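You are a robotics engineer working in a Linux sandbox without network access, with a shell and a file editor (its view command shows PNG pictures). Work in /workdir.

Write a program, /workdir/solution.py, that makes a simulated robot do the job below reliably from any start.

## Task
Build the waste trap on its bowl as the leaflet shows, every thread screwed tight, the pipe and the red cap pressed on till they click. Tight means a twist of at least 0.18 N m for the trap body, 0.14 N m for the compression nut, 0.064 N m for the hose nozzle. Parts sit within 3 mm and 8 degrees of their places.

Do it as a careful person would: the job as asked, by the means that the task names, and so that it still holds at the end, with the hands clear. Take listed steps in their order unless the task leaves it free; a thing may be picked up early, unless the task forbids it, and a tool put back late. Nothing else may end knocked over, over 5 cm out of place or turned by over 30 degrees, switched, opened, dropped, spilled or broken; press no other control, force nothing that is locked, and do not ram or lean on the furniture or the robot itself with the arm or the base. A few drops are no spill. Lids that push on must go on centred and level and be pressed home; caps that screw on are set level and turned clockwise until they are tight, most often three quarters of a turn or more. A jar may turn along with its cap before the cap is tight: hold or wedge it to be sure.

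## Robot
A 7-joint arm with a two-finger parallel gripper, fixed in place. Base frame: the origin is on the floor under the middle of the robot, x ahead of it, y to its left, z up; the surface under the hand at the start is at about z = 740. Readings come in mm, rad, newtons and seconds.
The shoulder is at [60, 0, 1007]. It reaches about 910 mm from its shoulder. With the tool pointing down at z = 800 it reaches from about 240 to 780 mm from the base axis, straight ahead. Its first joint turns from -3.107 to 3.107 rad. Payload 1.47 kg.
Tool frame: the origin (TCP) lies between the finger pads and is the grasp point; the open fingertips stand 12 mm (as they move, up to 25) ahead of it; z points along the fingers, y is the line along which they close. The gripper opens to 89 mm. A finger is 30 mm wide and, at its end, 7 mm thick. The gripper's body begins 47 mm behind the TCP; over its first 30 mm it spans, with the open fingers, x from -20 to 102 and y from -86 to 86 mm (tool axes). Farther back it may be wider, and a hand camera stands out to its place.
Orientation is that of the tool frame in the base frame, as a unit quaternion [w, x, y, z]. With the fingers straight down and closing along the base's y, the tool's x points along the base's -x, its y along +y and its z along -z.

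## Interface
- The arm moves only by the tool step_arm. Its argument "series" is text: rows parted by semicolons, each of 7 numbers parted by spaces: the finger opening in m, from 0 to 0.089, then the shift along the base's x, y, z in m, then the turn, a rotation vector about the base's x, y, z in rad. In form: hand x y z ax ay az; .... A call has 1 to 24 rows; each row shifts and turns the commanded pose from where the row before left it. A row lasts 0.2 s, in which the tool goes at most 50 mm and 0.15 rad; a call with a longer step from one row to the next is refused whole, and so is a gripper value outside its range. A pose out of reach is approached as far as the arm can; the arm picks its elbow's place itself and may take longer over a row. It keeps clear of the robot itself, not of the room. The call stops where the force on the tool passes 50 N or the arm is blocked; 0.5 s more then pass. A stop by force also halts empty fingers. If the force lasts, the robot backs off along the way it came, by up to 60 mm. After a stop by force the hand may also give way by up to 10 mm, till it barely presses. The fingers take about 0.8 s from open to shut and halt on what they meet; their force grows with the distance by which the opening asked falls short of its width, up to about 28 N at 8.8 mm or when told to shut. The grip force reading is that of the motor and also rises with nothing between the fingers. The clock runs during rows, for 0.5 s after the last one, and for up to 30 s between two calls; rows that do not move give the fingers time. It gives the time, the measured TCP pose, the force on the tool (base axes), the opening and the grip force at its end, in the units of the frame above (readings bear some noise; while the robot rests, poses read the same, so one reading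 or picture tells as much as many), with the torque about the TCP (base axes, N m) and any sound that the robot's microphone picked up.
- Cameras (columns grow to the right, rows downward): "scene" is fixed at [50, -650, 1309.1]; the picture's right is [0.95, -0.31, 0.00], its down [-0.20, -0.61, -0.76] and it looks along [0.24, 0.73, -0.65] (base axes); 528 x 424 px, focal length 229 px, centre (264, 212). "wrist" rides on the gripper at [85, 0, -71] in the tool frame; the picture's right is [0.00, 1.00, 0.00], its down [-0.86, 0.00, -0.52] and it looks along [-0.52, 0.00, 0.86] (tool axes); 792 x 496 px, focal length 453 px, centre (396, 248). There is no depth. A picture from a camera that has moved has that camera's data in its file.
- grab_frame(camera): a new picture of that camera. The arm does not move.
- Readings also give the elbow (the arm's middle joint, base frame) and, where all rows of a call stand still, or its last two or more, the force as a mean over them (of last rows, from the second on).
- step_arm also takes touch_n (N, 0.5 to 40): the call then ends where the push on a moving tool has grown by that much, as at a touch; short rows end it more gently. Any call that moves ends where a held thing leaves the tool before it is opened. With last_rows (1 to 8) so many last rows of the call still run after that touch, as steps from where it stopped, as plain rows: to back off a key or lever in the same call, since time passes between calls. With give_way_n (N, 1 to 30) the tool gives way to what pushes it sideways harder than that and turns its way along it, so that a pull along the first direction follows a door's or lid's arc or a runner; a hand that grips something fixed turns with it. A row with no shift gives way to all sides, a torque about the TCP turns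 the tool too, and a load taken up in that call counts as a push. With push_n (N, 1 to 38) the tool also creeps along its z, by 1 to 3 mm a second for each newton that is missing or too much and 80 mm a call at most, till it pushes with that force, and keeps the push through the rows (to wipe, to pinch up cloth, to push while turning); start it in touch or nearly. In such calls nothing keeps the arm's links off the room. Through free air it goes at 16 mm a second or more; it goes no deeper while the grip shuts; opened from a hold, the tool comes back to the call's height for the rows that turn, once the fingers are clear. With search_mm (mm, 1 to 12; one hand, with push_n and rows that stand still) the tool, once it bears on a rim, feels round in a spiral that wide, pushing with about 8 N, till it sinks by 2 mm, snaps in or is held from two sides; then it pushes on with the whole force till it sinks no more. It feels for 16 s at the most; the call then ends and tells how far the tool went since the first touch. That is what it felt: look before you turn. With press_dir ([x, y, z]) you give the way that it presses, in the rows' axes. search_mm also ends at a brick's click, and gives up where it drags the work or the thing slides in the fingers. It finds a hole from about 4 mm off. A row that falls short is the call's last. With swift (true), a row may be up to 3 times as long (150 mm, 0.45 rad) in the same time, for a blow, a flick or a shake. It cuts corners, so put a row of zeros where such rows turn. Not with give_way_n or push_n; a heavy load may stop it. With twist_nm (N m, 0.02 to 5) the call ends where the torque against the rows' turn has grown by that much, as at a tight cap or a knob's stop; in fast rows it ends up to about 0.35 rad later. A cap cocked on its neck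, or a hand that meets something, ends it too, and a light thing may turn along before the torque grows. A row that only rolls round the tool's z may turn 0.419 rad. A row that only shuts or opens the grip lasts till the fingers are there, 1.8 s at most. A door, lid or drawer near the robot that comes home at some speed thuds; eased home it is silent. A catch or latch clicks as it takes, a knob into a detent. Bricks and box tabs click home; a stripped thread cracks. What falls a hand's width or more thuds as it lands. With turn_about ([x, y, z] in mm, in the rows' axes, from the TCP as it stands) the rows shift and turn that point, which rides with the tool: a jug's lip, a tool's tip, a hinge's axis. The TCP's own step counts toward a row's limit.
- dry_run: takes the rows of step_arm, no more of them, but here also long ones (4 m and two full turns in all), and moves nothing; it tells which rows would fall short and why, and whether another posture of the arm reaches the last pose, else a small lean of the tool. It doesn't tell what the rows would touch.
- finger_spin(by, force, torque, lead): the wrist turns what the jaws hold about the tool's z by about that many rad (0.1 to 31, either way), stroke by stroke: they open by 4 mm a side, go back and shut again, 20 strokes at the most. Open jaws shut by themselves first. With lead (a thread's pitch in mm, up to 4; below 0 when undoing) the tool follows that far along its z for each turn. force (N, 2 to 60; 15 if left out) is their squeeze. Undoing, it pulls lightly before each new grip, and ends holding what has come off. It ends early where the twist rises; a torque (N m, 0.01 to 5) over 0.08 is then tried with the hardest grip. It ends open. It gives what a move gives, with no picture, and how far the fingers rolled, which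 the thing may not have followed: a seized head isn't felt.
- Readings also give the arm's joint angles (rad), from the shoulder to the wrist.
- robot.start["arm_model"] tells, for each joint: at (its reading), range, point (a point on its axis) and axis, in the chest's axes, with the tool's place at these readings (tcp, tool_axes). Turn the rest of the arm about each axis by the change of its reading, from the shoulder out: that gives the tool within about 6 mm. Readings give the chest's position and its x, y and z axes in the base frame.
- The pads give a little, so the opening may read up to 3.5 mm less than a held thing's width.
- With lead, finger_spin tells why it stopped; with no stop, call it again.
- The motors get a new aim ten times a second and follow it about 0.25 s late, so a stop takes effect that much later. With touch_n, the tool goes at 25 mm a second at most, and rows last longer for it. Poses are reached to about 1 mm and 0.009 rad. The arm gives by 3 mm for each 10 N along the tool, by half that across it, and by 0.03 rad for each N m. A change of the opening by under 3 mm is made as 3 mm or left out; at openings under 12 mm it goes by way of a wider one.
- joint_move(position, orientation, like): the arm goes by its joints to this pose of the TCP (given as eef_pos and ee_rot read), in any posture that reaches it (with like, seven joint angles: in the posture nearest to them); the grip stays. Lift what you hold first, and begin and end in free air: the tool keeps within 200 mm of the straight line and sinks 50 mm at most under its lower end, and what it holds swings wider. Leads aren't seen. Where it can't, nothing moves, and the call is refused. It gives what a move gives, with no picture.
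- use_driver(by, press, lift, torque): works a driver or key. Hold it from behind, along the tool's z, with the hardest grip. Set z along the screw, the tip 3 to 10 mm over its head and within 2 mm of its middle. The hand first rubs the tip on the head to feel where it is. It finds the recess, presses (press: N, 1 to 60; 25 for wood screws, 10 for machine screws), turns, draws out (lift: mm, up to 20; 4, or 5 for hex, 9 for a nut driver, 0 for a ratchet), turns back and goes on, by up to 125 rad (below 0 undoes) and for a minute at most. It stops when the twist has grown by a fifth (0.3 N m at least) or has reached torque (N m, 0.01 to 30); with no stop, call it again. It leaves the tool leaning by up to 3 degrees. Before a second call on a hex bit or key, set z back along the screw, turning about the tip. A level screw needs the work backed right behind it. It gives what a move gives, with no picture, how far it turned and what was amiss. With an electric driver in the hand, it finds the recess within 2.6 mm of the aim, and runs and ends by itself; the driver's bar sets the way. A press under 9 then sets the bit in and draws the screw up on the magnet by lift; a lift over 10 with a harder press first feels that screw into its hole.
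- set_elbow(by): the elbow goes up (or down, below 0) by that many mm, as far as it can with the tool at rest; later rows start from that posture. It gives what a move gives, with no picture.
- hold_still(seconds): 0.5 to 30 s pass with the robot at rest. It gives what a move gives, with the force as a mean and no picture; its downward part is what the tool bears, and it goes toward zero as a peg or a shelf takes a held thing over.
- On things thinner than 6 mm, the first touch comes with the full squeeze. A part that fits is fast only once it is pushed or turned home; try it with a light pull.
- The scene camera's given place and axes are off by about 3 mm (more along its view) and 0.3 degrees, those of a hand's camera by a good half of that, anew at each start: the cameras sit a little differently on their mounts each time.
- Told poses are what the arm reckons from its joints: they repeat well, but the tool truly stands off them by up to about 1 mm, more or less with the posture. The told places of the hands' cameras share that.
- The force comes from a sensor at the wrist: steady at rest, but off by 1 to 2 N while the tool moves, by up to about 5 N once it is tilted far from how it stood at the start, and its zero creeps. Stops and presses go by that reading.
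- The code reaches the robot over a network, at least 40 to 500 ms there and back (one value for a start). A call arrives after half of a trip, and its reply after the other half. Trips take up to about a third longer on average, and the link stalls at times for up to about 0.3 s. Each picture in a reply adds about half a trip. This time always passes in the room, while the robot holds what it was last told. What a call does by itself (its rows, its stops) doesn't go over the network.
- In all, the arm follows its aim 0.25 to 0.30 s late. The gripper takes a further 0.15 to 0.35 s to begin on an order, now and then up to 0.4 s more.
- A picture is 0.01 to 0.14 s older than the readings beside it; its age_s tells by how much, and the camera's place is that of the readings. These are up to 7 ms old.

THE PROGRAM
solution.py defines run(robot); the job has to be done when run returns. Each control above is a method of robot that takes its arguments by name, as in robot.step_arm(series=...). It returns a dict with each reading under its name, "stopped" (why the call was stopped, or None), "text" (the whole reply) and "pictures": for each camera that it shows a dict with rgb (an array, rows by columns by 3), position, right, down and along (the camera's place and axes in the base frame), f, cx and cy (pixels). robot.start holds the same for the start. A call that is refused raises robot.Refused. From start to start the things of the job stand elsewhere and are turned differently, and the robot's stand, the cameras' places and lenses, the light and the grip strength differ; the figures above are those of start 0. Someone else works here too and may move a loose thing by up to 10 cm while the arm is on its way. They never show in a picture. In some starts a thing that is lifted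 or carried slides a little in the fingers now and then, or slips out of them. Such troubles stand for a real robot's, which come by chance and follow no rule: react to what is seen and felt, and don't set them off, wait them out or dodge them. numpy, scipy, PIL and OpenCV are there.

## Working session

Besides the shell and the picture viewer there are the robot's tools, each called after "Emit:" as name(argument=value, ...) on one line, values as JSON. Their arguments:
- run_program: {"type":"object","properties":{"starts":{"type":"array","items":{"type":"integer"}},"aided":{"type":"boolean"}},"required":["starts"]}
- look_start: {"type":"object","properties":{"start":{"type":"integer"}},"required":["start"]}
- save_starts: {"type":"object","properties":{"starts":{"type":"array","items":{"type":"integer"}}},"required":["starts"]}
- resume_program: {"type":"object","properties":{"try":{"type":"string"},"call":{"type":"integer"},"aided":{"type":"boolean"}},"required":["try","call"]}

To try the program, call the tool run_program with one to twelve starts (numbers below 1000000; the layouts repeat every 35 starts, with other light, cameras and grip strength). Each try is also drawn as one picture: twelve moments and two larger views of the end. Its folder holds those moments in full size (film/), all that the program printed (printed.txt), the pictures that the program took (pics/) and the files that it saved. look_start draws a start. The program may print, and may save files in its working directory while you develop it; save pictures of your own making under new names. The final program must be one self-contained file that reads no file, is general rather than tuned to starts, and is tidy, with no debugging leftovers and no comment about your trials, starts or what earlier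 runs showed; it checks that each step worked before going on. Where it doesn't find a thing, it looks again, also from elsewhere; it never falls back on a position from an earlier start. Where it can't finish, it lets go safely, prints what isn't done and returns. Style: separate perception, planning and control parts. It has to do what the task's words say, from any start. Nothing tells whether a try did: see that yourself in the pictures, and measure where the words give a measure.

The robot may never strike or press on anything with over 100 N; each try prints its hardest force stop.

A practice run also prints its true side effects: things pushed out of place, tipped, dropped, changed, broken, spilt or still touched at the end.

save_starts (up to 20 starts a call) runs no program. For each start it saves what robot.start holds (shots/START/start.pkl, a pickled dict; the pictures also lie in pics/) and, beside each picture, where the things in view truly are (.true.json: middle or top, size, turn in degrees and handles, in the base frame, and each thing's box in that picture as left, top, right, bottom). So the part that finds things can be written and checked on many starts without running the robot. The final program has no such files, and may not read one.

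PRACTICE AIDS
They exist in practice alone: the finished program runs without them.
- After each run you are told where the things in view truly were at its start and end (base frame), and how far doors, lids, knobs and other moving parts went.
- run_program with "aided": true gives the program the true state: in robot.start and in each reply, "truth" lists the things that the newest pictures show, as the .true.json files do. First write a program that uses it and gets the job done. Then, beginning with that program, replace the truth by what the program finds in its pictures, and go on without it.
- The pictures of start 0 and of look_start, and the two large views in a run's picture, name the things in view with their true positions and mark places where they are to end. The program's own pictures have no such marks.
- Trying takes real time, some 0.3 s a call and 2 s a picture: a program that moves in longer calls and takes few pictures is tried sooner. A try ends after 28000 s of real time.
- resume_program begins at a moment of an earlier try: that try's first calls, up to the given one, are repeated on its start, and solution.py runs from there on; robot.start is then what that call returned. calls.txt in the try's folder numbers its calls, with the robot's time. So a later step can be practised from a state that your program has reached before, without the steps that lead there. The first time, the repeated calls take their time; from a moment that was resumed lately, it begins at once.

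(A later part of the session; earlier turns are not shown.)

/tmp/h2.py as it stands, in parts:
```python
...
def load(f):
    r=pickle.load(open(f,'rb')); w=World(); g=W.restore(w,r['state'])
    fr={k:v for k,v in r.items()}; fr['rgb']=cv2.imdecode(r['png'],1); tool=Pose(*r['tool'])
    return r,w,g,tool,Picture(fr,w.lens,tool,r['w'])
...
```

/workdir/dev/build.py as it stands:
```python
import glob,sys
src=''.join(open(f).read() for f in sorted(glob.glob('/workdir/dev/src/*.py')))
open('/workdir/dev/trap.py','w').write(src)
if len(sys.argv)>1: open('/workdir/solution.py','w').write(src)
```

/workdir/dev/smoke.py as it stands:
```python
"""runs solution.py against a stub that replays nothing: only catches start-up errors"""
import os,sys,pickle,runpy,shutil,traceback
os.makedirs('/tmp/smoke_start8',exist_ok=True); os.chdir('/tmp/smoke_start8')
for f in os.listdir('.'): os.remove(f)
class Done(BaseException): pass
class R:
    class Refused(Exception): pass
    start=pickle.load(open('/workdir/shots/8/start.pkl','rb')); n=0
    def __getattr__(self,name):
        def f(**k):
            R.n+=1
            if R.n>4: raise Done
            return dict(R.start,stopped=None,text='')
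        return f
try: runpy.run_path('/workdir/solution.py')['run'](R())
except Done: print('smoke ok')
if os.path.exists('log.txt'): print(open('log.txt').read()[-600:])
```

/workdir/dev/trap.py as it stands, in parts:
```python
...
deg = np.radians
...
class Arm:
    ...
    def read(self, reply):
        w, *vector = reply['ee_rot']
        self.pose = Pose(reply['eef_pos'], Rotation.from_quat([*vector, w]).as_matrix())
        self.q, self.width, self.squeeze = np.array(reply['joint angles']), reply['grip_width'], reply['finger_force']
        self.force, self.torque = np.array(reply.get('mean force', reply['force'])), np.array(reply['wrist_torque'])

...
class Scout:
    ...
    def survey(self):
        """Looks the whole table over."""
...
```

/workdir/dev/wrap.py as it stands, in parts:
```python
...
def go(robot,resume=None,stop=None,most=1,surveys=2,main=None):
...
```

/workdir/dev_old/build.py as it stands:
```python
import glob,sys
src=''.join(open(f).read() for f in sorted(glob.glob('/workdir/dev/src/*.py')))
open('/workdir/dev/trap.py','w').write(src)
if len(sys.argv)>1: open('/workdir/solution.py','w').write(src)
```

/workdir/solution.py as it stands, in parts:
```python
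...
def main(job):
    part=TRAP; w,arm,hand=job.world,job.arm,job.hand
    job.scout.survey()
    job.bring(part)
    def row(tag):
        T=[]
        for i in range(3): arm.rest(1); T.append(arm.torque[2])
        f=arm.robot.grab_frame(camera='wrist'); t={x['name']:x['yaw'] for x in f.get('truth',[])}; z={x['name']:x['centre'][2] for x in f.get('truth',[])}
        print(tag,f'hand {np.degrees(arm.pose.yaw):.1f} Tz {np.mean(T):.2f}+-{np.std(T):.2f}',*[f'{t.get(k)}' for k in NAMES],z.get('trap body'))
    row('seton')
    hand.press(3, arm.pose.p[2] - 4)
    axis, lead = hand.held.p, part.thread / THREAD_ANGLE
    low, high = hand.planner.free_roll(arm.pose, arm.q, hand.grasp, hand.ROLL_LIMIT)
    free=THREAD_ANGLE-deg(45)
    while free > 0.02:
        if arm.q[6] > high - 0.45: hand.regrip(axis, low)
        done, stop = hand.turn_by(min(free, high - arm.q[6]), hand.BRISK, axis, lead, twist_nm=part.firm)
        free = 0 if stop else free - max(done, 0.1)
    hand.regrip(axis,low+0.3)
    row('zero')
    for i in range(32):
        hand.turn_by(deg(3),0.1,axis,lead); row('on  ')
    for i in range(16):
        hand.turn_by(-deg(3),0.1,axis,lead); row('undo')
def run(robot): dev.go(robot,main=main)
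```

Emit:
run_program(starts=[351], aided=true)

```text
start 351: the program ran to its end; ended at 437 s after 330 calls; force stops 0; side effects: st body is still touched; picture: runs/087_start351/film.png
truly, at the start (base frame, mm): trap bowl stand middle [403.0, 407.0, 770.0], turned -148.0 degrees; sealing ring middle [222.0, 529.0, 768.0], turned -51.0 degrees; compression washer middle [160.0, 607.0, 769.0], turned -51.0 degrees; flat washer middle [633.0, 172.0, 768.0], turned -35.0 degrees; trap body middle [277.0, 647.0, 787.0], turned -78.0 degrees; compression nut middle [232.0, 737.0, 761.0], turned -51.0 degrees; inlet pipe middle [732.0, 217.0, 764.0], turned 83.0 degrees; hose nozzle middle [599.0, 234.0, 769.0], turned 163.0 degrees; blanking cap middle [618.0, 332.0, 758.0], turned -55.0 degrees; trap parts board middle [246.0, 612.0, 754.0], turned -51.0 degrees
truly, at the end (base frame, mm): trap bowl stand middle [403.0, 407.0, 770.0], turned -149.0 degrees; sealing ring middle [222.0, 529.0, 768.0], turned -51.0 degrees; compression washer middle [160.0, 607.0, 769.0], turned -51.0 degrees; flat washer middle [633.0, 172.0, 768.0], turned -35.0 degrees; trap body middle [416.0, 406.0, 825.0], turned -95.0 degrees; compression nut middle [232.0, 737.0, 761.0], turned -51.0 degrees; inlet pipe middle [732.0, 217.0, 764.0], turned 83.0 degrees; hose nozzle middle [599.0, 234.0, 769.0], turned 163.0 degrees; blanking cap middle [618.0, 332.0, 758.0], turned -55.0 degrees; trap parts board middle [246.0, 612.0, 754.0], turned -51.0 degrees; inlet parts board middle [624.0, 264.0, 759.0], turned -35.0 degrees; trap leaflet middle [636.0, 652.0, 873.0], turned -46.0 degrees
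.4 Tz -0.01+-0.00 -148.0 -142.0 834.0
zero hand -169.6 Tz 0.00+-0.00 -148.0 -137.0 825.0
on   hand -172.0 Tz 0.25+-0.00 -148.0 -140.0 825.0
on   hand -174.5 Tz 0.43+-0.00 -148.0 -142.0 825.0
on   hand -177.9 Tz 0.38+-0.01 -148.0 -142.0 825.0
on   hand 179.5 Tz 0.54+-0.02 -148.0 -142.0 825.0
on   hand 176.6 Tz 0.57+-0.00 -148.0 -142.0 825.0
on   hand 173.5 Tz 0.46+-0.01 -148.0 -142.0 825.0
on   hand 170.5 Tz 0.47+-0.00 -148.0 -142.0 825.0
on   hand 167.6 Tz 0.59+-0.00 -148.0 -142.0 825.0
on   hand 164.7 Tz 0.66+-0.00 -148.0 -142.0 825.0
on   hand 161.5 Tz 0.52+-0.00 -148.0 -142.0 825.0
on   hand 158.8 Tz 0.54+-0.01 -148.0 -142.0 825.0
on   hand 155.5 Tz 0.51+-0.00 -148.0 -142.0 825.0
on   hand 152.8 Tz 0.48+-0.00 -148.0 -142.0 825.0
on   hand 149.7 Tz 0.41+-0.01 -148.0 -142.0 825.0
on   hand 146.5 Tz 0.35+-0.01 -148.0 -142.0 825.0
on   hand 143.4 Tz 0.18+-0.00 -148.0 -142.0 825.0
on   hand 141.1 Tz 0.77+-0.01 -148.0 -142.0 825.0
on   hand 137.9 Tz 0.69+-0.01 -149.0 -142.0 825.0
on   hand 134.8 Tz 0.67+-0.00 -149.0 -142.0 825.0
on   hand 132.0 Tz 0.58+-0.00 -149.0 -142.0 825.0
on   hand 128.9 Tz 0.53+-0.00 -149.0 -142.0 825.0
on   hand 125.5 Tz 0.45+-0.00 -149.0 -142.0 825.0
on   hand 122.8 Tz 0.40+-0.00 -149.0 -142.0 825.0
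on   hand 119.7 Tz 0.30+-0.00 -149.0 -142.0 825.0
on   hand 116.8 Tz 0.47+-0.02 -149.0 -142.0 825.0
on   hand 114.3 Tz 0.80+-0.03 -149.0 -142.0 825.0
on   hand 111.2 Tz 0.59+-0.01 -149.0 -142.0 825.0
on   hand 108.0 Tz 0.57+-0.01 -149.0 -142.0 825.0
on   hand 105.2 Tz 0.59+-0.01 -149.0 -142.0 825.0
on   hand 102.0 Tz 0.55+-0.01 -149.0 -142.0 825.0
on   hand 98.9 Tz 0.51+-0.02 -149.0 -142.0 825.0
on   hand 95.9 Tz 0.42+-0.00 -149.0 -142.0 825.0
undo hand 97.5 Tz -0.24+-0.01 -149.0 -140.0 825.0
undo hand 100.6 Tz -0.21+-0.00 -149.0 -137.0 825.0
undo hand 103.6 Tz -0.21+-0.00 -149.0 -134.0 825.0
undo hand 106.8 Tz -0.19+-0.00 -149.0 -131.0 825.0
undo hand 109.8 Tz -0.14+-0.00 -149.0 -128.0 825.0
undo hand 112.6 Tz -0.14+-0.00 -149.0 -125.0 825.0
undo hand 115.8 Tz -0.08+-0.00 -149.0 -122.0 825.0
undo hand 118.6 Tz -0.08+-0.00 -149.0 -119.0 825.0
undo hand 121.8 Tz -0.04+-0.00 -149.0 -116.0 825.0
undo hand 125.0 Tz 0.01+-0.00 -149.0 -113.0 825.0
undo hand 127.9 Tz -0.03+-0.00 -149.0 -110.0 825.0
undo hand 131.0 Tz 0.00+-0.00 -149.0 -107.0 825.0
undo hand 133.9 Tz -0.02+-0.00 -149.0 -104.0 825.0
undo hand 136.6 Tz 0.00+-0.00 -149.0 -101.0 825.0
undo hand 139.9 Tz -0.01+-0.00 -149.0 -98.0 825.0
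undo hand 142.9 Tz -0.03+-0.00 -149.0 -95.0 825.0
```

```bash
cd /workdir; cp solution.py /tmp/noring.py; python3 - <<'E'
import pickle
print(pickle.load(open('/workdir/runs/079_start351/ck1.pk','rb'))[:2])
s=open('solution.py').read()
s=s.replace("    job.scout.survey()\n","").replace("deg(45)","deg(95)").replace("range(32)","range(36)").replace("range(16)","range(18)")
s=s.replace("dev.go(robot,main=main)","dev.go(robot,resume='/workdir/runs/079_start351/ck1.pk',main=main)")
open('solution.py','w').write(s)
E
awk '/======== trap body/,/======== compression washer/' runs/079_start351/log.txt | awk '/screw_home/,0' | cut -c1-260 | head -70
```

```text
(96, 19)
== screw_home(trap body) #118 t=244
#119 step_2  p=[402.7 407.6 878.7] tl=0.2 j7=0.67 F=[ 0.2  0.6 -0. ] T=[-0.08, -0.01, 0.0] w=50.0/0 ff=28.1 
#120 step_1  p=[402.7 407.6 878.7] tl=0.2 j7=0.67 F=[-0.5 -0.2  1.9] T=[-0.08, 0.01, 0.01] w=50.0/0 ff=28.0 
#121 step_1  p=[402.7 407.5 878.7] tl=0.3 j7=0.67 F=[1.6 2.  2.7] T=[-0.15, 0.0, 0.02] w=50.0/0 ff=27.6 
#122 step_1  p=[402.6 407.5 878.7] tl=0.3 j7=0.67 F=[1.7 1.8 2.7] T=[-0.14, 0.02, 0.02] w=50.0/0 ff=27.8 
#123 step_1  p=[402.7 407.5 878.7] tl=0.3 j7=0.67 F=[-0.8  0.6  5.2] T=[-0.16, 0.0, -0.02] w=50.0/0 ff=27.5 
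#124 step_1  p=[402.7 407.5 878.7] tl=0.3 j7=0.67 F=[0.4 0.9 0.5] T=[-0.08, -0.03, 0.0] w=50.0/0 ff=28.2 
==   press() -> 5.23 
==   screw(18.4) #124 t=250
#125 step_16 {'twist_nm': 0.32} p=[402.5 407.5 877.5] tl=0.3 j7=2.82 F=[-1.4 -2.6  0.9] T=[0.0, -0.03, 0.02] w=50.0/0 ff=27.6 
#126 step_1  p=[403.1 408.7 877.9] tl=0.3 j7=2.82 F=[-0.7 -0.8  0.3] T=[-0.04, -0.03, 0.01] w=59.2/59 ff=0.0 
#127 step_1  p=[403.  407.8 877.6] tl=0.3 j7=2.82 F=[-0.1  0.3  0.1] T=[-0.04, -0.01, 0.01] w=59.2/59 ff=0.1 
#128 step_15  p=[403.3 407.3 877.7] tl=0.1 j7=-2.71 F=[-0.2  0.8 -0.3] T=[-0.11, -0.02, 0.0] w=59.2/59 ff=0.1 
#129 step_1  p=[403.5 407.9 877.8] tl=0.1 j7=-2.70 F=[-0.4  0.6  0.2] T=[-0.08, -0.04, 0.01] w=50.0/0 ff=27.5 
#130 step_24 {'twist_nm': 0.32} p=[401.8 407.6 876.2] tl=0.4 j7=0.64 F=[-2.7 -2.3  0.9] T=[-0.06, -0.09, 0.03] w=50.0/0 ff=27.5 
#131 step_15 {'twist_nm': 0.32} p=[403.1 408.4 875.3] tl=0.2 j7=2.69 F=[-0.8  0.3 -0.1] T=[-0.03, 0.01, 0.04] w=50.0/0 ff=27.8 
#132 step_1  p=[403.2 408.4 875.4] tl=0.2 j7=2.69 F=[-0.3  0.2 -0.2] T=[-0.03, -0.01, 0.0] w=58.1/59 ff=0.0 
#133 step_1  p=[403.1 408.4 875.3] tl=0.2 j7=2.69 F=[-0.3  0.2  0. ] T=[-0.03, -0.04, 0.0] w=58.1/59 ff=0.1 
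#134 step_14  p=[402.6 408.4 875.4] tl=0.2 j7=-2.68 F=[-0.5  0.3 -0.1] T=[-0.01, -0.05, 0.0] w=58.1/59 ff=0.1 
#135 step_1  p=[403.3 408.  875.6] tl=0.2 j7=-2.68 F=[-0.1  0.2  0.1] T=[-0.01, -0.01, 0.01] w=49.0/0 ff=27.9 
#136 step_24 {'twist_nm': 0.32} p=[401.9 407.4 873.7] tl=0.3 j7=0.63 F=[-2.9 -2.7  1. ] T=[0.01, -0.07, 0.03] w=49.0/0 ff=27.6 
#137 step_15 {'twist_nm': 0.32} p=[402.8 407.7 872.5] tl=0.2 j7=2.69 F=[-1.   0.4 -0.1] T=[-0.04, -0.01, -0.01] w=49.0/0 ff=28.1 
#138 step_1  p=[402.9 407.7 872.5] tl=0.2 j7=2.69 F=[-0.7  0.4 -0.2] T=[-0.03, -0.07, 0.01] w=58.5/59 ff=0.0 
#139 step_1  p=[402.9 407.7 872.5] tl=0.2 j7=2.69 F=[-0.5  0.5 -0.3] T=[-0.06, -0.06, 0.0] w=58.5/59 ff=0.1 
#140 step_14  p=[403.7 407.3 872.8] tl=0.2 j7=-2.69 F=[-0.1  0.5 -0.1] T=[-0.07, -0.01, 0.0] w=58.5/59 ff=0.0 
#141 step_1  p=[403.3 407.7 873. ] tl=0.1 j7=-2.69 F=[-0.4  0.5 -0.1] T=[-0.04, -0.04, 0.01] w=49.6/0 ff=27.5 
#142 step_24 {'twist_nm': 0.32} p=[401.9 407.2 871.3] tl=0.3 j7=0.64 F=[-3.  -3.3  0.7] T=[0.04, -0.08, 0.02] w=49.6/0 ff=28.1 
#143 step_14 {'twist_nm': 0.32} p=[403.1 408.3 870.2] tl=0.2 j7=2.55 F=[-0.8  0.2 -0.2] T=[-0.03, -0.1, -0.31] w=49.6/0 ff=27.6 ['stopped in row 14: the torque grew by the amount asked; the commanded ']
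#144 step_1  p=[403.1 408.4 870.3] tl=0.1 j7=2.55 F=[-0.3 -0.  -0.3] T=[0.02, -0.04, 0.0] w=58.8/59 ff=0.0 
#145 step_1  p=[403.1 408.3 870.2] tl=0.1 j7=2.55 F=[-0.1 -0.1 -0.1] T=[0.03, -0.03, 0.01] w=58.8/59 ff=0.1 
#146 step_9  p=[403.1 407.9 870.1] tl=0.1 j7=-0.52 F=[-0.2  0.  -0.3] T=[0.0, -0.04, 0.0] w=58.8/59 ff=0.1 
#147 step_1  p=[403.  408.  870.2] tl=0.1 j7=-0.52 F=[-0.4  0.2 -0. ] T=[0.08, 0.43, 0.21] w=49.6/0 ff=27.3 
#148 finge {'by': 0.6, 'force': 60, 'torque': 0.207, 'lead': 3.0} p=[402.8 408.1 869.7] tl=0.6 j7=-0.51 F=[-0.3  0.3 -0.1] T=[-0.04, -0.07, 0.01] w=73.4/0 ff=0.1 ['fingers rolled: 0.0', 'strokes: 2', 'stopped: the twist at the wrist rose to the torque asked fo
==     spin(0.6 0.207) -> True 
#149 finge {'by': 0.25, 'force': 60, 'torque': 0.32, 'lead': 3.0} p=[402.9 408.7 869.4] tl=0.3 j7=-0.48 F=[-0.4  0.6 -0.1] T=[-0.08, -0.05, 0.0] w=74.1/73 ff=0.1 ['fingers rolled: 0.017', 'strokes: 2', 'stopped: the twist at the wrist rose to the torque asked 
==     spin(0.25 0.32) -> True 
#150 finge {'by': 0.25, 'force': 60, 'torque': 0.32, 'lead': 3.0} p=[402.9 408.8 869.2] tl=0.3 j7=-0.48 F=[-0.4  0.2  0.1] T=[-0.02, -0.06, 0.01] w=74.1/74 ff=0.1 ['fingers rolled: 0.0', 'strokes: 2', 'stopped: the twist at the wrist rose to the torque asked f
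==     spin(0.25 0.32) -> True 
==   screw -> True 
#151 step_1  p=[402.9 408.8 869.2] tl=0.3 j7=-0.48 F=[-0.4  0.1  0.1] T=[-0.03, -0.06, 0.01] w=63.9/64 ff=0.1 
#152 step_4  p=[403.  408.6 881.3] tl=0.3 j7=-0.48 F=[-0.6  0.3  0. ] T=[-0.04, -0.09, 0.0] w=63.9/64 ff=0.0 
#153 step_2  p=[402.6 408.1 919.5] tl=0.3 j7=-0.48 F=[-0.5  0.1  0.3] T=[0.0, -0.07, -0.01] w=63.9/64 ff=0.2 
== inspect(trap body) #153 t=363
#154 step_1  p=[402.7 408.3 919.8] tl=0.3 j7=-0.48 F=[-0.5  0.4  0.2] T=[-0.02, -0.06, -0.01] w=88.7/89 ff=0.1 
#155 joint  p=[427.1 415.9 940.4] tl=11.1 j7=0.00 F=[-0.6  0.3  0. ] T=[-0.03, -0.09, 0.02] w=88.7/89 ff=0.1 
#156 step_1  p=[427.1 415.7 940.5] tl=11.1 j7=-0.00 F=[-0.6  0.4 -0. ] T=[-0.04, -0.09, 0.01] w=88.7/89 ff=0.1 
#158 joint  p=[359.  366.4 956.3] tl=29.3 j7=-0.88 F=[ 0.4 -0.1  0.3] T=[0.01, 0.08, 0.02] w=88.7/89 ff=0.1 
#159 joint  p=[359.4 367.  928.3] tl=29.1 j7=-0.81 F=[ 0.3 -0.2  0.2] T=[0.02, 0.07, 0.04] w=88.7/89 ff=0.0 
#160 step_1  p=[359.1 367.1 928.5] tl=29.2 j7=-0.81 F=[0.5 0.1 0.3] T=[-0.02, 0.07, 0.03] w=88.7/89 ff=0.1 
==   track_stand() -> True <[402.4 407.1 739.5] t0.0 y-148.5>true@0:[403.0, 407.0, 770.0] t0 y-149.0 z[740.0, 801.0]
==   read_on_trap() -> S(<[402.5 407.2 790.1] t0.1 y-52.9> o0.98 s0.53 m1.34) mid[410.3 396.7 825.1] true@0:[411.0, 397.0, 825.0] t0 y-143.0 z[790.0, 860.0] cpu4
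== inspect -> <[402.5 407.2 790.1] t0.1 y-52.9> 
== ======== compression washer call 161 cpu 61
```

Emit:
resume_program(try="079_start351", call=96, aided=true)

```text
start 351: the program ran to its end; ended at 574 s after 330 calls; force stops 0; side effects: st body is still touched; picture: runs/088_start351/film.png
truly, at the start (base frame, mm): trap bowl stand middle [403.0, 407.0, 770.0], turned -148.0 degrees; sealing ring middle [222.0, 529.0, 768.0], turned -51.0 degrees; compression washer middle [160.0, 607.0, 769.0], turned -51.0 degrees; flat washer middle [633.0, 172.0, 768.0], turned -35.0 degrees; trap body middle [277.0, 647.0, 787.0], turned -78.0 degrees; compression nut middle [232.0, 737.0, 761.0], turned -51.0 degrees; inlet pipe middle [732.0, 217.0, 764.0], turned 83.0 degrees; hose nozzle middle [599.0, 234.0, 769.0], turned 163.0 degrees; blanking cap middle [618.0, 332.0, 758.0], turned -55.0 degrees; trap parts board middle [246.0, 612.0, 754.0], turned -51.0 degrees
truly, at the end (base frame, mm): trap bowl stand middle [403.0, 409.0, 771.0], turned -154.0 degrees; compression washer middle [160.0, 607.0, 769.0], turned -51.0 degrees; flat washer middle [633.0, 172.0, 768.0], turned -35.0 degrees; trap body middle [414.0, 403.0, 825.0], turned -119.0 degrees; compression nut middle [232.0, 737.0, 761.0], turned -51.0 degrees; inlet pipe middle [732.0, 217.0, 764.0], turned 83.0 degrees; hose nozzle middle [599.0, 234.0, 769.0], turned 163.0 degrees; blanking cap middle [618.0, 332.0, 758.0], turned -55.0 degrees; trap parts board middle [246.0, 612.0, 754.0], turned -51.0 degrees; inlet parts board middle [624.0, 264.0, 759.0], turned -35.0 degrees; trap leaflet middle [636.0, 652.0, 873.0], turned -46.0 degrees
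78.1 Tz 0.01+-0.01 -148.0 -101.0 825.0
on   hand 175.1 Tz 0.01+-0.02 -148.0 -104.0 825.0
on   hand 172.0 Tz -0.01+-0.03 -148.0 -108.0 825.0
on   hand 169.3 Tz 0.00+-0.01 -148.0 -111.0 825.0
on   hand 166.2 Tz 0.00+-0.02 -148.0 -114.0 825.0
on   hand 163.2 Tz 0.01+-0.01 -148.0 -118.0 825.0
on   hand 160.2 Tz -0.01+-0.02 -148.0 -121.0 825.0
on   hand 157.0 Tz 0.02+-0.01 -148.0 -124.0 825.0
on   hand 154.1 Tz 0.02+-0.02 -148.0 -127.0 825.0
on   hand 151.2 Tz 0.01+-0.03 -148.0 -130.0 825.0
on   hand 148.2 Tz 0.01+-0.03 -148.0 -133.0 825.0
on   hand 145.2 Tz 0.04+-0.00 -149.0 -136.0 825.0
on   hand 142.3 Tz -0.00+-0.02 -149.0 -139.0 825.0
on   hand 139.5 Tz 0.11+-0.02 -149.0 -142.0 825.0
on   hand 136.6 Tz 0.21+-0.05 -150.0 -145.0 825.0
on   hand 133.8 Tz 0.24+-0.07 -152.0 -147.0 825.0
on   hand 130.8 Tz 0.34+-0.08 -154.0 -149.0 825.0
on   hand 127.8 Tz 0.27+-0.06 -154.0 -149.0 825.0
on   hand 125.0 Tz 0.20+-0.08 -154.0 -149.0 825.0
on   hand 121.7 Tz 0.13+-0.07 -154.0 -149.0 825.0
on   hand 118.5 Tz 0.10+-0.08 -154.0 -149.0 825.0
on   hand 115.3 Tz 0.03+-0.13 -154.0 -149.0 825.0
on   hand 112.2 Tz -0.05+-0.13 -154.0 -149.0 825.0
on   hand 109.5 Tz 0.02+-0.14 -154.0 -149.0 825.0
on   hand 107.0 Tz 0.18+-0.18 -154.0 -149.0 825.0
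on   hand 104.0 Tz 0.49+-0.07 -154.0 -150.0 825.0
on   hand 101.1 Tz 0.28+-0.14 -154.0 -150.0 825.0
on   hand 98.0 Tz 0.32+-0.00 -154.0 -150.0 825.0
on   hand 94.8 Tz 0.28+-0.19 -154.0 -150.0 825.0
on   hand 91.9 Tz 0.14+-0.12 -154.0 -150.0 825.0
on   hand 89.0 Tz 0.08+-0.05 -154.0 -150.0 825.0
on   hand 85.7 Tz 0.06+-0.25 -154.0 -151.0 825.0
undo hand 88.2 Tz -0.38+-0.04 -154.0 -150.0 825.0
undo hand 91.3 Tz -0.30+-0.07 -154.0 -150.0 825.0
undo hand 94.5 Tz -0.23+-0.07 -154.0 -150.0 825.0
undo hand 97.5 Tz -0.16+-0.18 -154.0 -150.0 825.0
undo hand 100.6 Tz -0.11+-0.17 -154.0 -150.0 825.0
undo hand 103.6 Tz -0.15+-0.19 -154.0 -150.0 825.0
undo hand 106.5 Tz -0.00+-0.15 -154.0 -150.0 825.0
undo hand 109.2 Tz -0.36+-0.19 -154.0 -149.0 825.0
undo hand 112.6 Tz -0.04+-0.03 -154.0 -146.0 825.0
undo hand 115.4 Tz -0.01+-0.00 -154.0 -143.0 825.0
undo hand 118.3 Tz -0.02+-0.02 -154.0 -140.0 825.0
undo hand 121.5 Tz -0.01+-0.01 -154.0 -137.0 825.0
undo hand 124.3 Tz -0.03+-0.01 -154.0 -134.0 825.0
undo hand 127.3 Tz 0.02+-0.00 -154.0 -131.0 825.0
undo hand 130.3 Tz -0.01+-0.02 -154.0 -128.0 825.0
undo hand 133.1 Tz 0.01+-0.01 -154.0 -125.0 825.0
undo hand 136.3 Tz -0.02+-0.03 -154.0 -122.0 825.0
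undo hand 139.4 Tz -0.01+-0.03 -154.0 -119.0 825.0
```

```bash
cd /workdir; head -12 runs/088_start351/printed.txt | cut -c1-120; for r in 087 088; do echo == $r; awk '/set_on/,0' runs/${r}_start351/log.txt | grep '^#' | cut -c1-170 | sed -n '1,62p'; done
```

```text
seton hand 8.5 Tz 0.02+-0.00 -148.0 -142.0 834.0
zero hand -167.1 Tz -0.00+-0.01 -148.0 -85.0 825.0
on   hand -169.8 Tz -0.01+-0.01 -148.0 -88.0 825.0
on   hand -172.8 Tz 0.02+-0.00 -148.0 -91.0 825.0
on   hand -175.8 Tz 0.01+-0.02 -148.0 -94.0 825.0
on   hand -179.1 Tz 0.01+-0.01 -148.0 -98.0 825.0
on   hand 178.1 Tz 0.01+-0.01 -148.0 -101.0 825.0
on   hand 175.1 Tz 0.01+-0.02 -148.0 -104.0 825.0
on   hand 172.0 Tz -0.01+-0.03 -148.0 -108.0 825.0
on   hand 169.3 Tz 0.00+-0.01 -148.0 -111.0 825.0
on   hand 166.2 Tz 0.00+-0.02 -148.0 -114.0 825.0
on   hand 163.2 Tz 0.01+-0.01 -148.0 -118.0 825.0
== 087
#52 step_17 {'touch_n': 8} p=[403.4 406.4 901.7] tl=0.2 j7=0.67 F=[ 0.1  0.5 -0.6] T=[-0.07, 0.01, 0.0] w=50.0/0 ff=27.6 
#53 step_1  p=[403.3 406.7 901.7] tl=0.2 j7=0.67 F=[ 0.2  0.4 -0.7] T=[-0.01, 0.04, 0.0] w=50.0/0 ff=27.8 
#55 step_7 {'touch_n': 5} p=[402.5 407.5 884.7] tl=0.1 j7=0.66 F=[ 0.5  0.  -0.6] T=[0.01, 0.06, -0.01] w=50.0/0 ff=27.7 
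#56 step_13 {'touch_n': 3} p=[402.6 407.5 878.5] tl=0.1 j7=0.65 F=[ 0.1  1.3 -1. ] T=[-0.14, 0.0, 0.0] w=50.0/0 ff=27.6 ['stopped in row 7: the force on the tool changed 
#57 step_1  p=[402.6 407.5 878.5] tl=0.1 j7=0.65 F=[ 0.   1.2 -1.2] T=[-0.12, 0.02, -0.01] w=50.0/0 ff=27.9 
#58 step_1  p=[402.6 407.5 878.5] tl=0.1 j7=0.65 F=[-0.3  1.3 -1.2] T=[-0.11, 0.02, -0.01] w=50.0/0 ff=27.6 
#59 step_1  p=[402.6 407.5 878.5] tl=0.1 j7=0.65 F=[-0.3  1.2 -1.3] T=[-0.08, -0.03, -0.01] w=50.0/0 ff=27.7 
#60 step_2  p=[402.6 407.5 878.4] tl=0.1 j7=0.65 F=[-0.4  1.3 -1.3] T=[-0.09, 0.02, 0.0] w=50.0/0 ff=27.6 
#61 step_1  p=[402.6 407.5 878.4] tl=0.1 j7=0.65 F=[-1.   0.1  1.8] T=[-0.12, 0.02, 0.0] w=50.0/0 ff=27.8 
#62 step_16 {'twist_nm': 0.32} p=[402.6 407.4 877.2] tl=0.2 j7=2.81 F=[-0.5 -0.1  2.9] T=[-0.08, 0.03, 0.02] w=50.0/0 ff=28.3 
#63 step_1  p=[402.6 407.5 876.1] tl=0.1 j7=2.81 F=[-0.2  0.2  0.9] T=[-0.05, 0.02, -0.01] w=59.2/59 ff=0.1 
#64 step_1  p=[402.6 407.5 876.2] tl=0.2 j7=2.81 F=[0.2 0.4 0.1] T=[-0.06, 0.02, -0.01] w=59.2/59 ff=0.1 
#65 step_15  p=[402.5 407.9 875.9] tl=0.1 j7=-2.69 F=[-0.3  0.6  0. ] T=[-0.08, -0.03, 0.0] w=59.2/59 ff=0.1 
#66 step_1  p=[402.9 407.6 876.1] tl=0.1 j7=-2.68 F=[-0.1  0.4  0.2] T=[-0.04, -0.01, -0.01] w=50.0/0 ff=26.9 
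#67 step_24 {'twist_nm': 0.32} p=[402.3 407.5 874.7] tl=0.1 j7=0.64 F=[ 0.   0.4 -0.1] T=[-0.1, 0.03, -0.01] w=50.0/0 ff=27.6 
#68 step_15 {'twist_nm': 0.32} p=[402.8 407.8 873.6] tl=0.2 j7=2.69 F=[-0.1  0.6 -0.1] T=[-0.09, 0.0, 0.0] w=50.0/0 ff=27.1 
#69 step_1  p=[402.8 407.8 873.6] tl=0.2 j7=2.69 F=[0.  0.6 0. ] T=[-0.09, 0.04, 0.0] w=59.2/59 ff=0.0 
#70 step_1  p=[402.8 407.8 873.6] tl=0.2 j7=2.69 F=[ 0.   0.8 -0.1] T=[-0.11, -0.01, 0.0] w=59.2/59 ff=0.0 
#71 step_14  p=[403.1 407.3 874. ] tl=0.2 j7=-2.70 F=[ 0.3  1.  -0.5] T=[-0.15, 0.05, 0.0] w=59.2/59 ff=0.2 
#72 step_1  p=[402.9 407.6 874.1] tl=0.3 j7=-2.69 F=[ 0.1  0.7 -0.1] T=[-0.1, 0.02, -0.01] w=49.0/0 ff=28.0 
#73 step_24 {'twist_nm': 0.32} p=[402.6 407.6 872.2] tl=0.3 j7=0.63 F=[-0.1  0.5 -0.4] T=[-0.07, 0.03, -0.01] w=49.0/0 ff=28.1 
#74 step_15 {'twist_nm': 0.32} p=[402.9 407.8 871.5] tl=0.3 j7=2.67 F=[ 0.   0.8 -0.3] T=[-0.11, -0.03, -0.01] w=49.0/0 ff=27.6 
#75 step_1  p=[402.9 407.8 871.5] tl=0.3 j7=2.67 F=[ 0.1  0.9 -0.3] T=[-0.1, 0.01, 0.0] w=58.5/59 ff=0.1 
#76 step_1  p=[402.9 407.8 871.5] tl=0.3 j7=2.67 F=[ 0.   1.  -0.4] T=[-0.14, -0.01, -0.01] w=58.5/59 ff=0.1 
#77 step_14  p=[401.9 407.7 871.7] tl=0.0 j7=-2.67 F=[-0.1  1.1 -0.6] T=[-0.15, -0.03, -0.01] w=58.5/59 ff=0.1 
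#78 step_1  p=[402.9 407.6 872.2] tl=0.0 j7=-2.67 F=[-0.2  0.1  1.3] T=[-0.1, 0.02, -0.01] w=49.6/0 ff=27.4 
#79 step_24 {'twist_nm': 0.32} p=[402.8 407.3 870.4] tl=0.1 j7=0.65 F=[-0.6  0.8  2.9] T=[-0.13, -0.03, 0.02] w=49.6/0 ff=28.0 
#80 step_12 {'twist_nm': 0.32} p=[402.9 407.5 869.7] tl=0.2 j7=2.29 F=[-0.2  0.6  2.9] T=[-0.14, 0.01, 0.15] w=49.6/0 ff=27.8 
#81 step_2 {'twist_nm': 0.32} p=[402.9 407.5 869.6] tl=0.2 j7=2.47 F=[-0.2  0.3  2.4] T=[-0.07, -0.01, 0.26] w=49.6/0 ff=27.8 
#82 step_1  p=[402.8 407.5 868.3] tl=0.0 j7=2.48 F=[-0.1  0.6  0.6] T=[-0.11, -0.01, 0.0] w=58.8/59 ff=0.0 
#83 step_1  p=[402.8 407.5 868.5] tl=0.2 j7=2.48 F=[ 0.2  0.6 -0.2] T=[-0.08, 0.02, 0.0] w=58.8/59 ff=0.0 
#84 step_13  p=[402.8 407.8 868.7] tl=0.1 j7=-2.40 F=[-0.1  0.5 -0.2] T=[-0.06, -0.02, 0.0] w=58.8/59 ff=0.1 
#85 step_1  p=[402.8 407.4 868.8] tl=0.0 j7=-2.40 F=[-0.1  0.   1.2] T=[-0.08, 0.09, 0.0] w=50.0/0 ff=27.7 
#86 step_1  p=[402.8 407.4 868.8] tl=0.1 j7=-2.40 F=[-0.1 -0.1  2.5] T=[-0.07, 0.05, 0.0] w=50.0/0 ff=27.7 
#87 step_1  p=[402.8 407.4 868.8] tl=0.1 j7=-2.40 F=[-0.1 -0.1  2.5] T=[-0.09, 0.06, 0.01] w=50.0/0 ff=27.8 
#88 step_1  p=[402.8 407.4 868.8] tl=0.1 j7=-2.39 F=[-0.1 -0.1  2.5] T=[-0.07, 0.07, 0.0] w=50.0/0 ff=27.6 
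#89 step_1  p=[402.8 407.4 868.8] tl=0.1 j7=-2.35 F=[ 0.2 -0.3  2.6] T=[-0.09, 0.05, 0.26] w=50.0/0 ff=27.6 
#90 step_1  p=[402.8 407.4 868.8] tl=0.1 j7=-2.35 F=[-0.  -0.2  2.5] T=[-0.1, 0.02, 0.25] w=50.0/0 ff=27.8 
#91 step_1  p=[402.8 407.4 868.8] tl=0.1 j7=-2.35 F=[-0.  -0.2  2.5] T=[-0.12, 0.05, 0.25] w=50.0/0 ff=28.0 
#92 step_1  p=[402.8 407.4 868.8] tl=0.1 j7=-2.35 F=[ 0.  -0.2  2.6] T=[-0.08, 0.03, 0.25] w=50.0/0 ff=27.6 
#93 step_1  p=[402.8 407.5 868.8] tl=0.1 j7=-2.31 F=[ 0.5 -0.6  2.7] T=[-0.07, -0.01, 0.45] w=50.0/0 ff=27.6 
#94 step_1  p=[402.8 407.5 868.8] tl=0.1 j7=-2.31 F=[ 0.4 -0.5  2.6] T=[-0.05, -0.01, 0.44] w=50.0/0 ff=27.4 
#95 step_1  p=[402.8 407.5 868.8] tl=0.1 j7=-2.31 F=[ 0.4 -0.5  2.6] T=[-0.08, -0.04, 0.43] w=50.0/0 ff=27.4 
#96 step_1  p=[402.8 407.5 868.8] tl=0.1 j7=-2.31 F=[ 0.4 -0.5  2.7] T=[-0.06, -0.03, 0.43] w=50.0/0 ff=28.1 
#97 step_1  p=[402.5 407.4 868.6] tl=0.2 j7=-2.25 F=[0.3 0.3 0.5] T=[-0.07, -0.01, 0.39] w=49.6/0 ff=27.2 
#98 step_1  p=[402.5 407.4 868.6] tl=0.2 j7=-2.25 F=[-0.6  0.1  0.1] T=[-0.09, -0.03, 0.39] w=49.6/0 ff=27.0 
#99 step_1  p=[402.6 407.4 868.6] tl=0.2 j7=-2.25 F=[-1.1  0.1 -0.1] T=[-0.06, -0.07, 0.37] w=49.6/0 ff=26.7 
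#100 step_1  p=[402.6 407.4 868.6] tl=0.2 j7=-2.25 F=[-1.3  0.1 -0.1] T=[-0.06, -0.04, 0.38] w=49.6/0 ff=26.9 
#101 step_1  p=[403.1 407.4 868.6] tl=0.1 j7=-2.21 F=[0.6 0.2 0.1] T=[-0.02, -0.01, 0.61] w=49.6/0 ff=26.7 
#102 step_1  p=[403.  407.4 868.7] tl=0.2 j7=-2.21 F=[1.4 0.1 0.1] T=[-0.02, -0.04, 0.56] w=49.6/0 ff=26.6 
#103 step_1  p=[403.  407.4 868.7] tl=0.2 j7=-2.21 F=[ 1.8 -0.   0.1] T=[-0.02, -0.03, 0.53] w=49.6/0 ff=26.6 
#104 step_1  p=[403.  407.4 868.7] tl=0.2 j7=-2.21 F=[ 2.  -0.1  0.2] T=[0.0, -0.06, 0.52] w=49.6/0 ff=26.7 
#105 step_1  p=[401.6 407.6 868.6] tl=0.1 j7=-2.16 F=[-1.1 -0.2  0.8] T=[-0.07, 0.01, 0.6] w=49.6/0 ff=25.9 
#106 step_1  p=[401.7 407.6 868.6] tl=0.1 j7=-2.16 F=[-2.3 -0.3  0.7] T=[-0.01, 0.02, 0.57] w=49.6/0 ff=26.7 
#107 step_1  p=[401.7 407.6 868.6] tl=0.1 j7=-2.16 F=[-2.3 -0.3  0.7] T=[-0.03, 0.0, 0.58] w=49.6/0 ff=26.4 
#108 step_1  p=[401.7 407.6 868.6] tl=0.1 j7=-2.16 F=[-2.4 -0.3  0.7] T=[-0.04, 0.03, 0.57] w=49.6/0 ff=26.3 
#109 step_1  p=[403.  407.6 868.8] tl=0.1 j7=-2.11 F=[-0.9  0.2  0.3] T=[-0.04, -0.03, 0.5] w=49.6/0 ff=26.3 
#110 step_1  p=[403.  407.6 868.8] tl=0.1 j7=-2.11 F=[-0.   0.3  0.1] T=[-0.03, -0.01, 0.46] w=49.6/0 ff=26.6 
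#111 step_1  p=[403.  407.6 868.8] tl=0.1 j7=-2.11 F=[0.5 0.2 0.1] T=[-0.01, -0.03, 0.48] w=49.6/0 ff=26.7 
#112 step_1  p=[403.  407.6 868.8] tl=0.1 j7=-2.11 F=[0.7 0.1 0.1] T=[-0.03, -0.02, 0.45] w=49.6/0 ff=26.8 
#113 step_1  p=[402.5 407.6 868.8] tl=0.1 j7=-2.06 F=[0.1 0.1 0.2] T=[-0.07, -0.05, 0.52] w=49.6/0 ff=27.1 
#114 step_1  p=[402.5 407.7 868.8] tl=0.1 j7=-2.06 F=[-0.3  0.4  0.1] T=[-0.1, -0.03, 0.47] w=49.6/0 ff=27.0 
== 088
#115 step_17 {'touch_n': 8} p=[403.  407.1 901.8] tl=0.2 j7=0.67 F=[-0.3  0.4 -0.6] T=[-0.05, -0.03, 0.0] w=50.0/0 ff=27.5 
#116 step_1  p=[402.9 407.2 901.7] tl=0.2 j7=0.67 F=[-0.1  0.5 -0.5] T=[-0.07, -0.03, 0.0] w=50.0/0 ff=28.4 
#118 step_6 {'touch_n': 5} p=[403.3 407.4 884.6] tl=0.2 j7=0.66 F=[-0.2  0.7 -0.6] T=[-0.1, -0.03, 0.01] w=50.0/0 ff=27.8 
#119 step_13 {'touch_n': 3} p=[403.5 407.5 878.2] tl=0.1 j7=0.66 F=[-0.5  0.3  0.3] T=[-0.05, -0.04, 0.02] w=50.0/0 ff=28.0 ['stopped in row 8: the force on the tool chan
#120 step_1  p=[403.5 407.5 878.2] tl=0.1 j7=0.66 F=[-0.5  0.6  0.4] T=[-0.08, -0.04, 0.02] w=50.0/0 ff=27.6 
#121 step_1  p=[403.5 407.5 878.2] tl=0.1 j7=0.66 F=[-0.5  0.7  0.4] T=[-0.04, -0.03, 0.02] w=50.0/0 ff=27.6 
#122 step_1  p=[403.5 407.5 878.2] tl=0.1 j7=0.66 F=[-0.5  0.8  0.4] T=[-0.08, -0.01, 0.01] w=50.0/0 ff=28.0 
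#123 step_2  p=[403.5 407.5 878.2] tl=0.1 j7=0.66 F=[-0.5  0.8  0.5] T=[-0.08, -0.02, 0.01] w=50.0/0 ff=28.2 
#124 step_1  p=[403.5 407.5 878.2] tl=0.1 j7=0.66 F=[-0.9  0.3  2. ] T=[-0.11, -0.02, 0.01] w=50.0/0 ff=27.8 
#125 step_1  p=[403.4 407.5 878.2] tl=0.2 j7=0.66 F=[-0.1  1.6  3.4] T=[-0.12, 0.04, -0.01] w=50.0/0 ff=27.7 
#126 step_1  p=[403.4 407.5 878.2] tl=0.2 j7=0.66 F=[-0.4  1.4  3.3] T=[-0.11, 0.01, -0.01] w=50.0/0 ff=27.5 
#127 step_1  p=[403.4 407.5 878.2] tl=0.1 j7=0.66 F=[-1.1  0.9  5.3] T=[-0.14, -0.02, 0.0] w=50.0/0 ff=27.8 
#128 step_16 {'twist_nm': 0.32} p=[402.5 407.2 877.3] tl=0.0 j7=2.81 F=[-4.1 -5.7  8.3] T=[-0.08, 0.02, 0.04] w=50.0/0 ff=27.4 
#129 step_1  p=[402.5 407.1 877.2] tl=0.1 j7=2.81 F=[-0.2  0.4  0.7] T=[-0.02, 0.0, 0.01] w=59.2/59 ff=0.1 
#130 step_1  p=[403.6 407.8 877. ] tl=0.1 j7=2.81 F=[-0.2  0.2  0.3] T=[-0.01, -0.02, 0.01] w=59.2/59 ff=0.0 
#131 step_15  p=[403.7 407.9 877.5] tl=0.0 j7=-2.69 F=[-0.5  0.3 -0.1] T=[-0.04, -0.07, -0.01] w=59.2/59 ff=0.0 
#132 step_1  p=[403.7 408.  878. ] tl=0.1 j7=-2.68 F=[-0.5 -0.1  1.3] T=[-0.06, -0.03, 0.0] w=50.0/0 ff=27.8 
#133 step_24 {'twist_nm': 0.32} p=[401.8 407.4 876.4] tl=0.2 j7=0.64 F=[-3.7 -3.1  4.5] T=[0.01, 0.11, 0.03] w=50.0/0 ff=28.1 
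#134 step_15 {'twist_nm': 0.32} p=[403.2 408.3 875.4] tl=0.1 j7=2.69 F=[0.1 3.2 2. ] T=[-0.03, -0.03, 0.02] w=50.0/0 ff=27.7 
#135 step_1  p=[403.2 408.  875.1] tl=0.1 j7=2.69 F=[-0.2  1.5  0.7] T=[-0.04, -0.04, 0.0] w=58.5/59 ff=0.1 
#136 step_1  p=[403.2 408.1 875.2] tl=0.2 j7=2.69 F=[-0.3  0.6 -0.4] T=[-0.08, -0.05, -0.01] w=58.5/59 ff=0.1 
#137 step_14  p=[403.1 407.3 875.7] tl=0.0 j7=-2.69 F=[-0.6  0.1 -0.1] T=[0.0, -0.07, 0.01] w=58.1/59 ff=0.1 
#138 step_1  p=[403.2 407.8 875.3] tl=0.0 j7=-2.69 F=[-0.4  0.4  0. ] T=[-0.08, -0.07, 0.0] w=49.0/0 ff=27.8 
#139 step_24 {'twist_nm': 0.32} p=[402.2 407.3 873.3] tl=0.1 j7=0.64 F=[-2.6 -2.6  0.9] T=[-0.02, -0.06, 0.03] w=49.0/0 ff=27.6 
#140 step_15 {'twist_nm': 0.32} p=[402.9 408.  872.6] tl=0.1 j7=2.69 F=[-1.3  0.2  0. ] T=[-0.03, -0.04, 0.01] w=49.0/0 ff=28.0 
#141 step_1  p=[403.3 407.8 872.9] tl=0.1 j7=2.68 F=[-0.7  0.3 -0.1] T=[-0.03, -0.05, 0.0] w=58.5/59 ff=0.1 
#142 step_1  p=[403.2 407.8 872.7] tl=0.1 j7=2.68 F=[-0.4  0.5  0.1] T=[-0.06, -0.05, 0.0] w=58.5/59 ff=0.0 
#143 step_14  p=[403.7 407.  873. ] tl=0.2 j7=-2.68 F=[-0.3  0.2 -0.2] T=[-0.02, -0.03, 0.0] w=58.5/59 ff=0.1 
#144 step_1  p=[403.4 407.9 873.4] tl=0.3 j7=-2.68 F=[-0.4  0.6 -0.2] T=[-0.06, -0.04, 0.0] w=49.6/0 ff=27.7 
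#145 step_24 {'twist_nm': 0.32} p=[402.  407.4 871.7] tl=0.4 j7=0.64 F=[-3.1 -3.2  1.2] T=[-0.01, -0.06, 0.03] w=49.6/0 ff=27.7 
#146 step_6 {'twist_nm': 0.32} p=[402.  408.  871.4] tl=0.3 j7=1.47 F=[-2.7 -0.7 -0.1] T=[0.41, -0.35, -0.02] w=49.6/0 ff=27.3 
#147 step_2 {'twist_nm': 0.32} p=[402.1 408.1 871.3] tl=0.3 j7=1.60 F=[-5.  -1.9  1.7] T=[-0.03, 0.0, 0.02] w=49.6/0 ff=27.6 
#148 step_1  p=[403.4 408.  870.9] tl=0.2 j7=1.60 F=[-1.4 -0.   0. ] T=[0.01, 0.01, 0.0] w=58.8/59 ff=0.1 
#149 step_1  p=[403.3 408.  870.9] tl=0.3 j7=1.60 F=[-0.1  0.1  0.2] T=[0.0, -0.01, 0.0] w=58.8/59 ff=0.0 
#150 step_11  p=[403.3 407.6 871. ] tl=0.3 j7=-2.43 F=[-0.2  0.1 -0.1] T=[-0.01, -0.02, 0.0] w=58.8/59 ff=0.0 
#151 step_1  p=[403.3 407.6 871.2] tl=0.2 j7=-2.43 F=[-0.2  0.1  0.1] T=[-0.09, 0.03, 0.03] w=49.6/0 ff=28.0 
#152 step_1  p=[403.3 407.6 871.2] tl=0.3 j7=-2.43 F=[-0.2  0.1  0.5] T=[0.26, -0.03, -0.02] w=49.6/0 ff=27.5 
#153 step_1  p=[403.3 407.6 871.2] tl=0.2 j7=-2.43 F=[-0.1  0.2  0.5] T=[-0.37, -0.01, 0.0] w=49.6/0 ff=27.8 
#154 step_1  p=[403.3 407.6 871.2] tl=0.3 j7=-2.43 F=[-0.1  0.2  0.5] T=[0.48, -0.02, 0.01] w=49.6/0 ff=27.4 
#155 step_1  p=[403.3 407.6 871.1] tl=0.3 j7=-2.38 F=[-0.5 -0.8  1.4] T=[-0.38, -0.02, -0.01] w=49.6/0 ff=27.9 
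#156 step_1  p=[403.3 407.6 871.1] tl=0.3 j7=-2.38 F=[-0.1  0.1  0.4] T=[-0.46, -0.02, 0.0] w=49.6/0 ff=27.7 
#157 step_1  p=[403.3 407.6 871.1] tl=0.3 j7=-2.38 F=[-0.1  0.1  0.5] T=[-0.25, -0.01, -0.02] w=49.6/0 ff=27.3 
#158 step_1  p=[403.3 407.6 871.1] tl=0.3 j7=-2.38 F=[-0.1  0.1  0.4] T=[0.08, -0.05, -0.02] w=49.6/0 ff=27.9 
#159 step_1  p=[403.3 407.6 871.1] tl=0.3 j7=-2.33 F=[0.8 1.3 0. ] T=[0.15, -0.03, 0.03] w=49.6/0 ff=27.1 
#160 step_1  p=[403.3 407.6 871. ] tl=0.3 j7=-2.33 F=[-0.1  0.1  0.5] T=[-0.51, 0.03, 0.02] w=49.6/0 ff=27.1 
#161 step_1  p=[403.3 407.6 871. ] tl=0.3 j7=-2.33 F=[-0.1  0.1  0.5] T=[0.2, -0.06, 0.03] w=49.3/0 ff=27.2 
#162 step_1  p=[403.4 407.6 871. ] tl=0.3 j7=-2.33 F=[-0.1  0.1  0.4] T=[0.22, 0.0, 0.02] w=49.3/0 ff=27.2 
#163 step_1  p=[403.4 407.5 871. ] tl=0.3 j7=-2.28 F=[-1.1 -1.5  1.9] T=[-0.17, -0.01, -0.01] w=49.3/0 ff=28.1 
#164 step_1  p=[403.4 407.5 870.9] tl=0.2 j7=-2.28 F=[-0.2  0.   0.7] T=[-0.45, 0.03, 0.02] w=49.3/0 ff=27.9 
#165 step_1  p=[403.4 407.5 870.9] tl=0.3 j7=-2.28 F=[-0.1  0.   0.7] T=[-0.23, 0.03, -0.02] w=49.3/0 ff=28.1 
#166 step_1  p=[403.4 407.5 870.9] tl=0.2 j7=-2.28 F=[-0.1  0.1  0.7] T=[-0.46, -0.03, 0.03] w=49.3/0 ff=27.3 
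#167 step_1  p=[403.4 407.5 870.9] tl=0.3 j7=-2.23 F=[0.2 1.  0.3] T=[-0.48, 0.07, 0.01] w=49.3/0 ff=27.5 
#168 step_1  p=[403.4 407.5 870.9] tl=0.3 j7=-2.23 F=[-0.2 -0.1  0.7] T=[0.41, -0.06, 0.0] w=49.3/0 ff=27.1 
#169 step_1  p=[403.4 407.5 870.8] tl=0.3 j7=-2.23 F=[-0.1 -0.1  0.7] T=[0.44, -0.08, 0.0] w=49.3/0 ff=27.6 
#170 step_1  p=[403.4 407.5 870.8] tl=0.3 j7=-2.23 F=[-0.1 -0.1  0.7] T=[0.06, -0.05, 0.03] w=49.3/0 ff=27.3 
#171 step_1  p=[403.4 407.5 870.8] tl=0.3 j7=-2.18 F=[0.8 0.8 0.2] T=[0.31, -0.09, 0.03] w=49.3/0 ff=27.5 
#172 step_1  p=[403.4 407.5 870.8] tl=0.3 j7=-2.18 F=[-0.2 -0.   0.7] T=[0.45, -0.15, 0.01] w=49.3/0 ff=27.5 
#173 step_1  p=[403.4 407.5 870.7] tl=0.2 j7=-2.18 F=[-0.1 -0.   0.7] T=[-0.25, -0.01, 0.03] w=49.3/0 ff=27.4 
#174 step_1  p=[403.4 407.5 870.7] tl=0.3 j7=-2.18 F=[-0.1  0.   0.6] T=[0.45, -0.1, 0.0] w=49.3/0 ff=27.0 
#175 step_1  p=[403.5 407.3 870.7] tl=0.2 j7=-2.13 F=[-0.2 -0.2  1. ] T=[-0.44, 0.09, 0.02] w=49.3/0 ff=26.7 
#176 step_1  p=[403.6 407.3 870.7] tl=0.2 j7=-2.13 F=[-0.4 -0.   0.7] T=[0.01, -0.1, 0.04] w=49.3/0 ff=27.4 
#177 step_1  p=[403.6 407.3 870.7] tl=0.3 j7=-2.13 F=[-0.4  0.   0.7] T=[-0.43, 0.08, 0.0] w=49.3/0 ff=27.4 
```

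```bash
cd /workdir; python3 dev/build.py x; cp solution.py dev/cand_089.py; diff dev/cand_080.py solution.py; python3 dev/smoke.py 2>&1 | tail -2 | cut -c1-150; python3 -m pyflakes solution.py 2>&1 | head; grep -n "open(\|pickle\|truth\|import " solution.py | head -20
```

```text
427c427
<             keyed=True, lead_in=deg(2), grip=(24.8, 56), thread=9, twist=0.18, firm=0.32)
---
>             keyed=True, lead_in=deg(5), grip=(24.8, 56), thread=9, twist=0.18, firm=0.32)
1567c1567
<         self.overrun = deg(5)   # how far past the yaw at which it was set on the trap body comes tight
---
>         self.overrun = deg(2)   # how far past the yaw at which it was set on the trap body comes tight
2649c2649
<         if part.keyed and abs(miss.yaw - part.lead_in) > deg(4.5 if part.thread else 7):
---
>         if part.keyed and abs(miss.yaw - part.lead_in) > deg(4 if part.thread else 7):
smoke ok
python3.13: No module named pyflakes
6:import copy
7:import enum
8:import functools
9:import itertools
10:from dataclasses import dataclass
12:import cv2
13:import numpy as np
14:from scipy import ndimage
15:from scipy.linalg import block_diag
16:from scipy.spatial.transform import Rotation
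```

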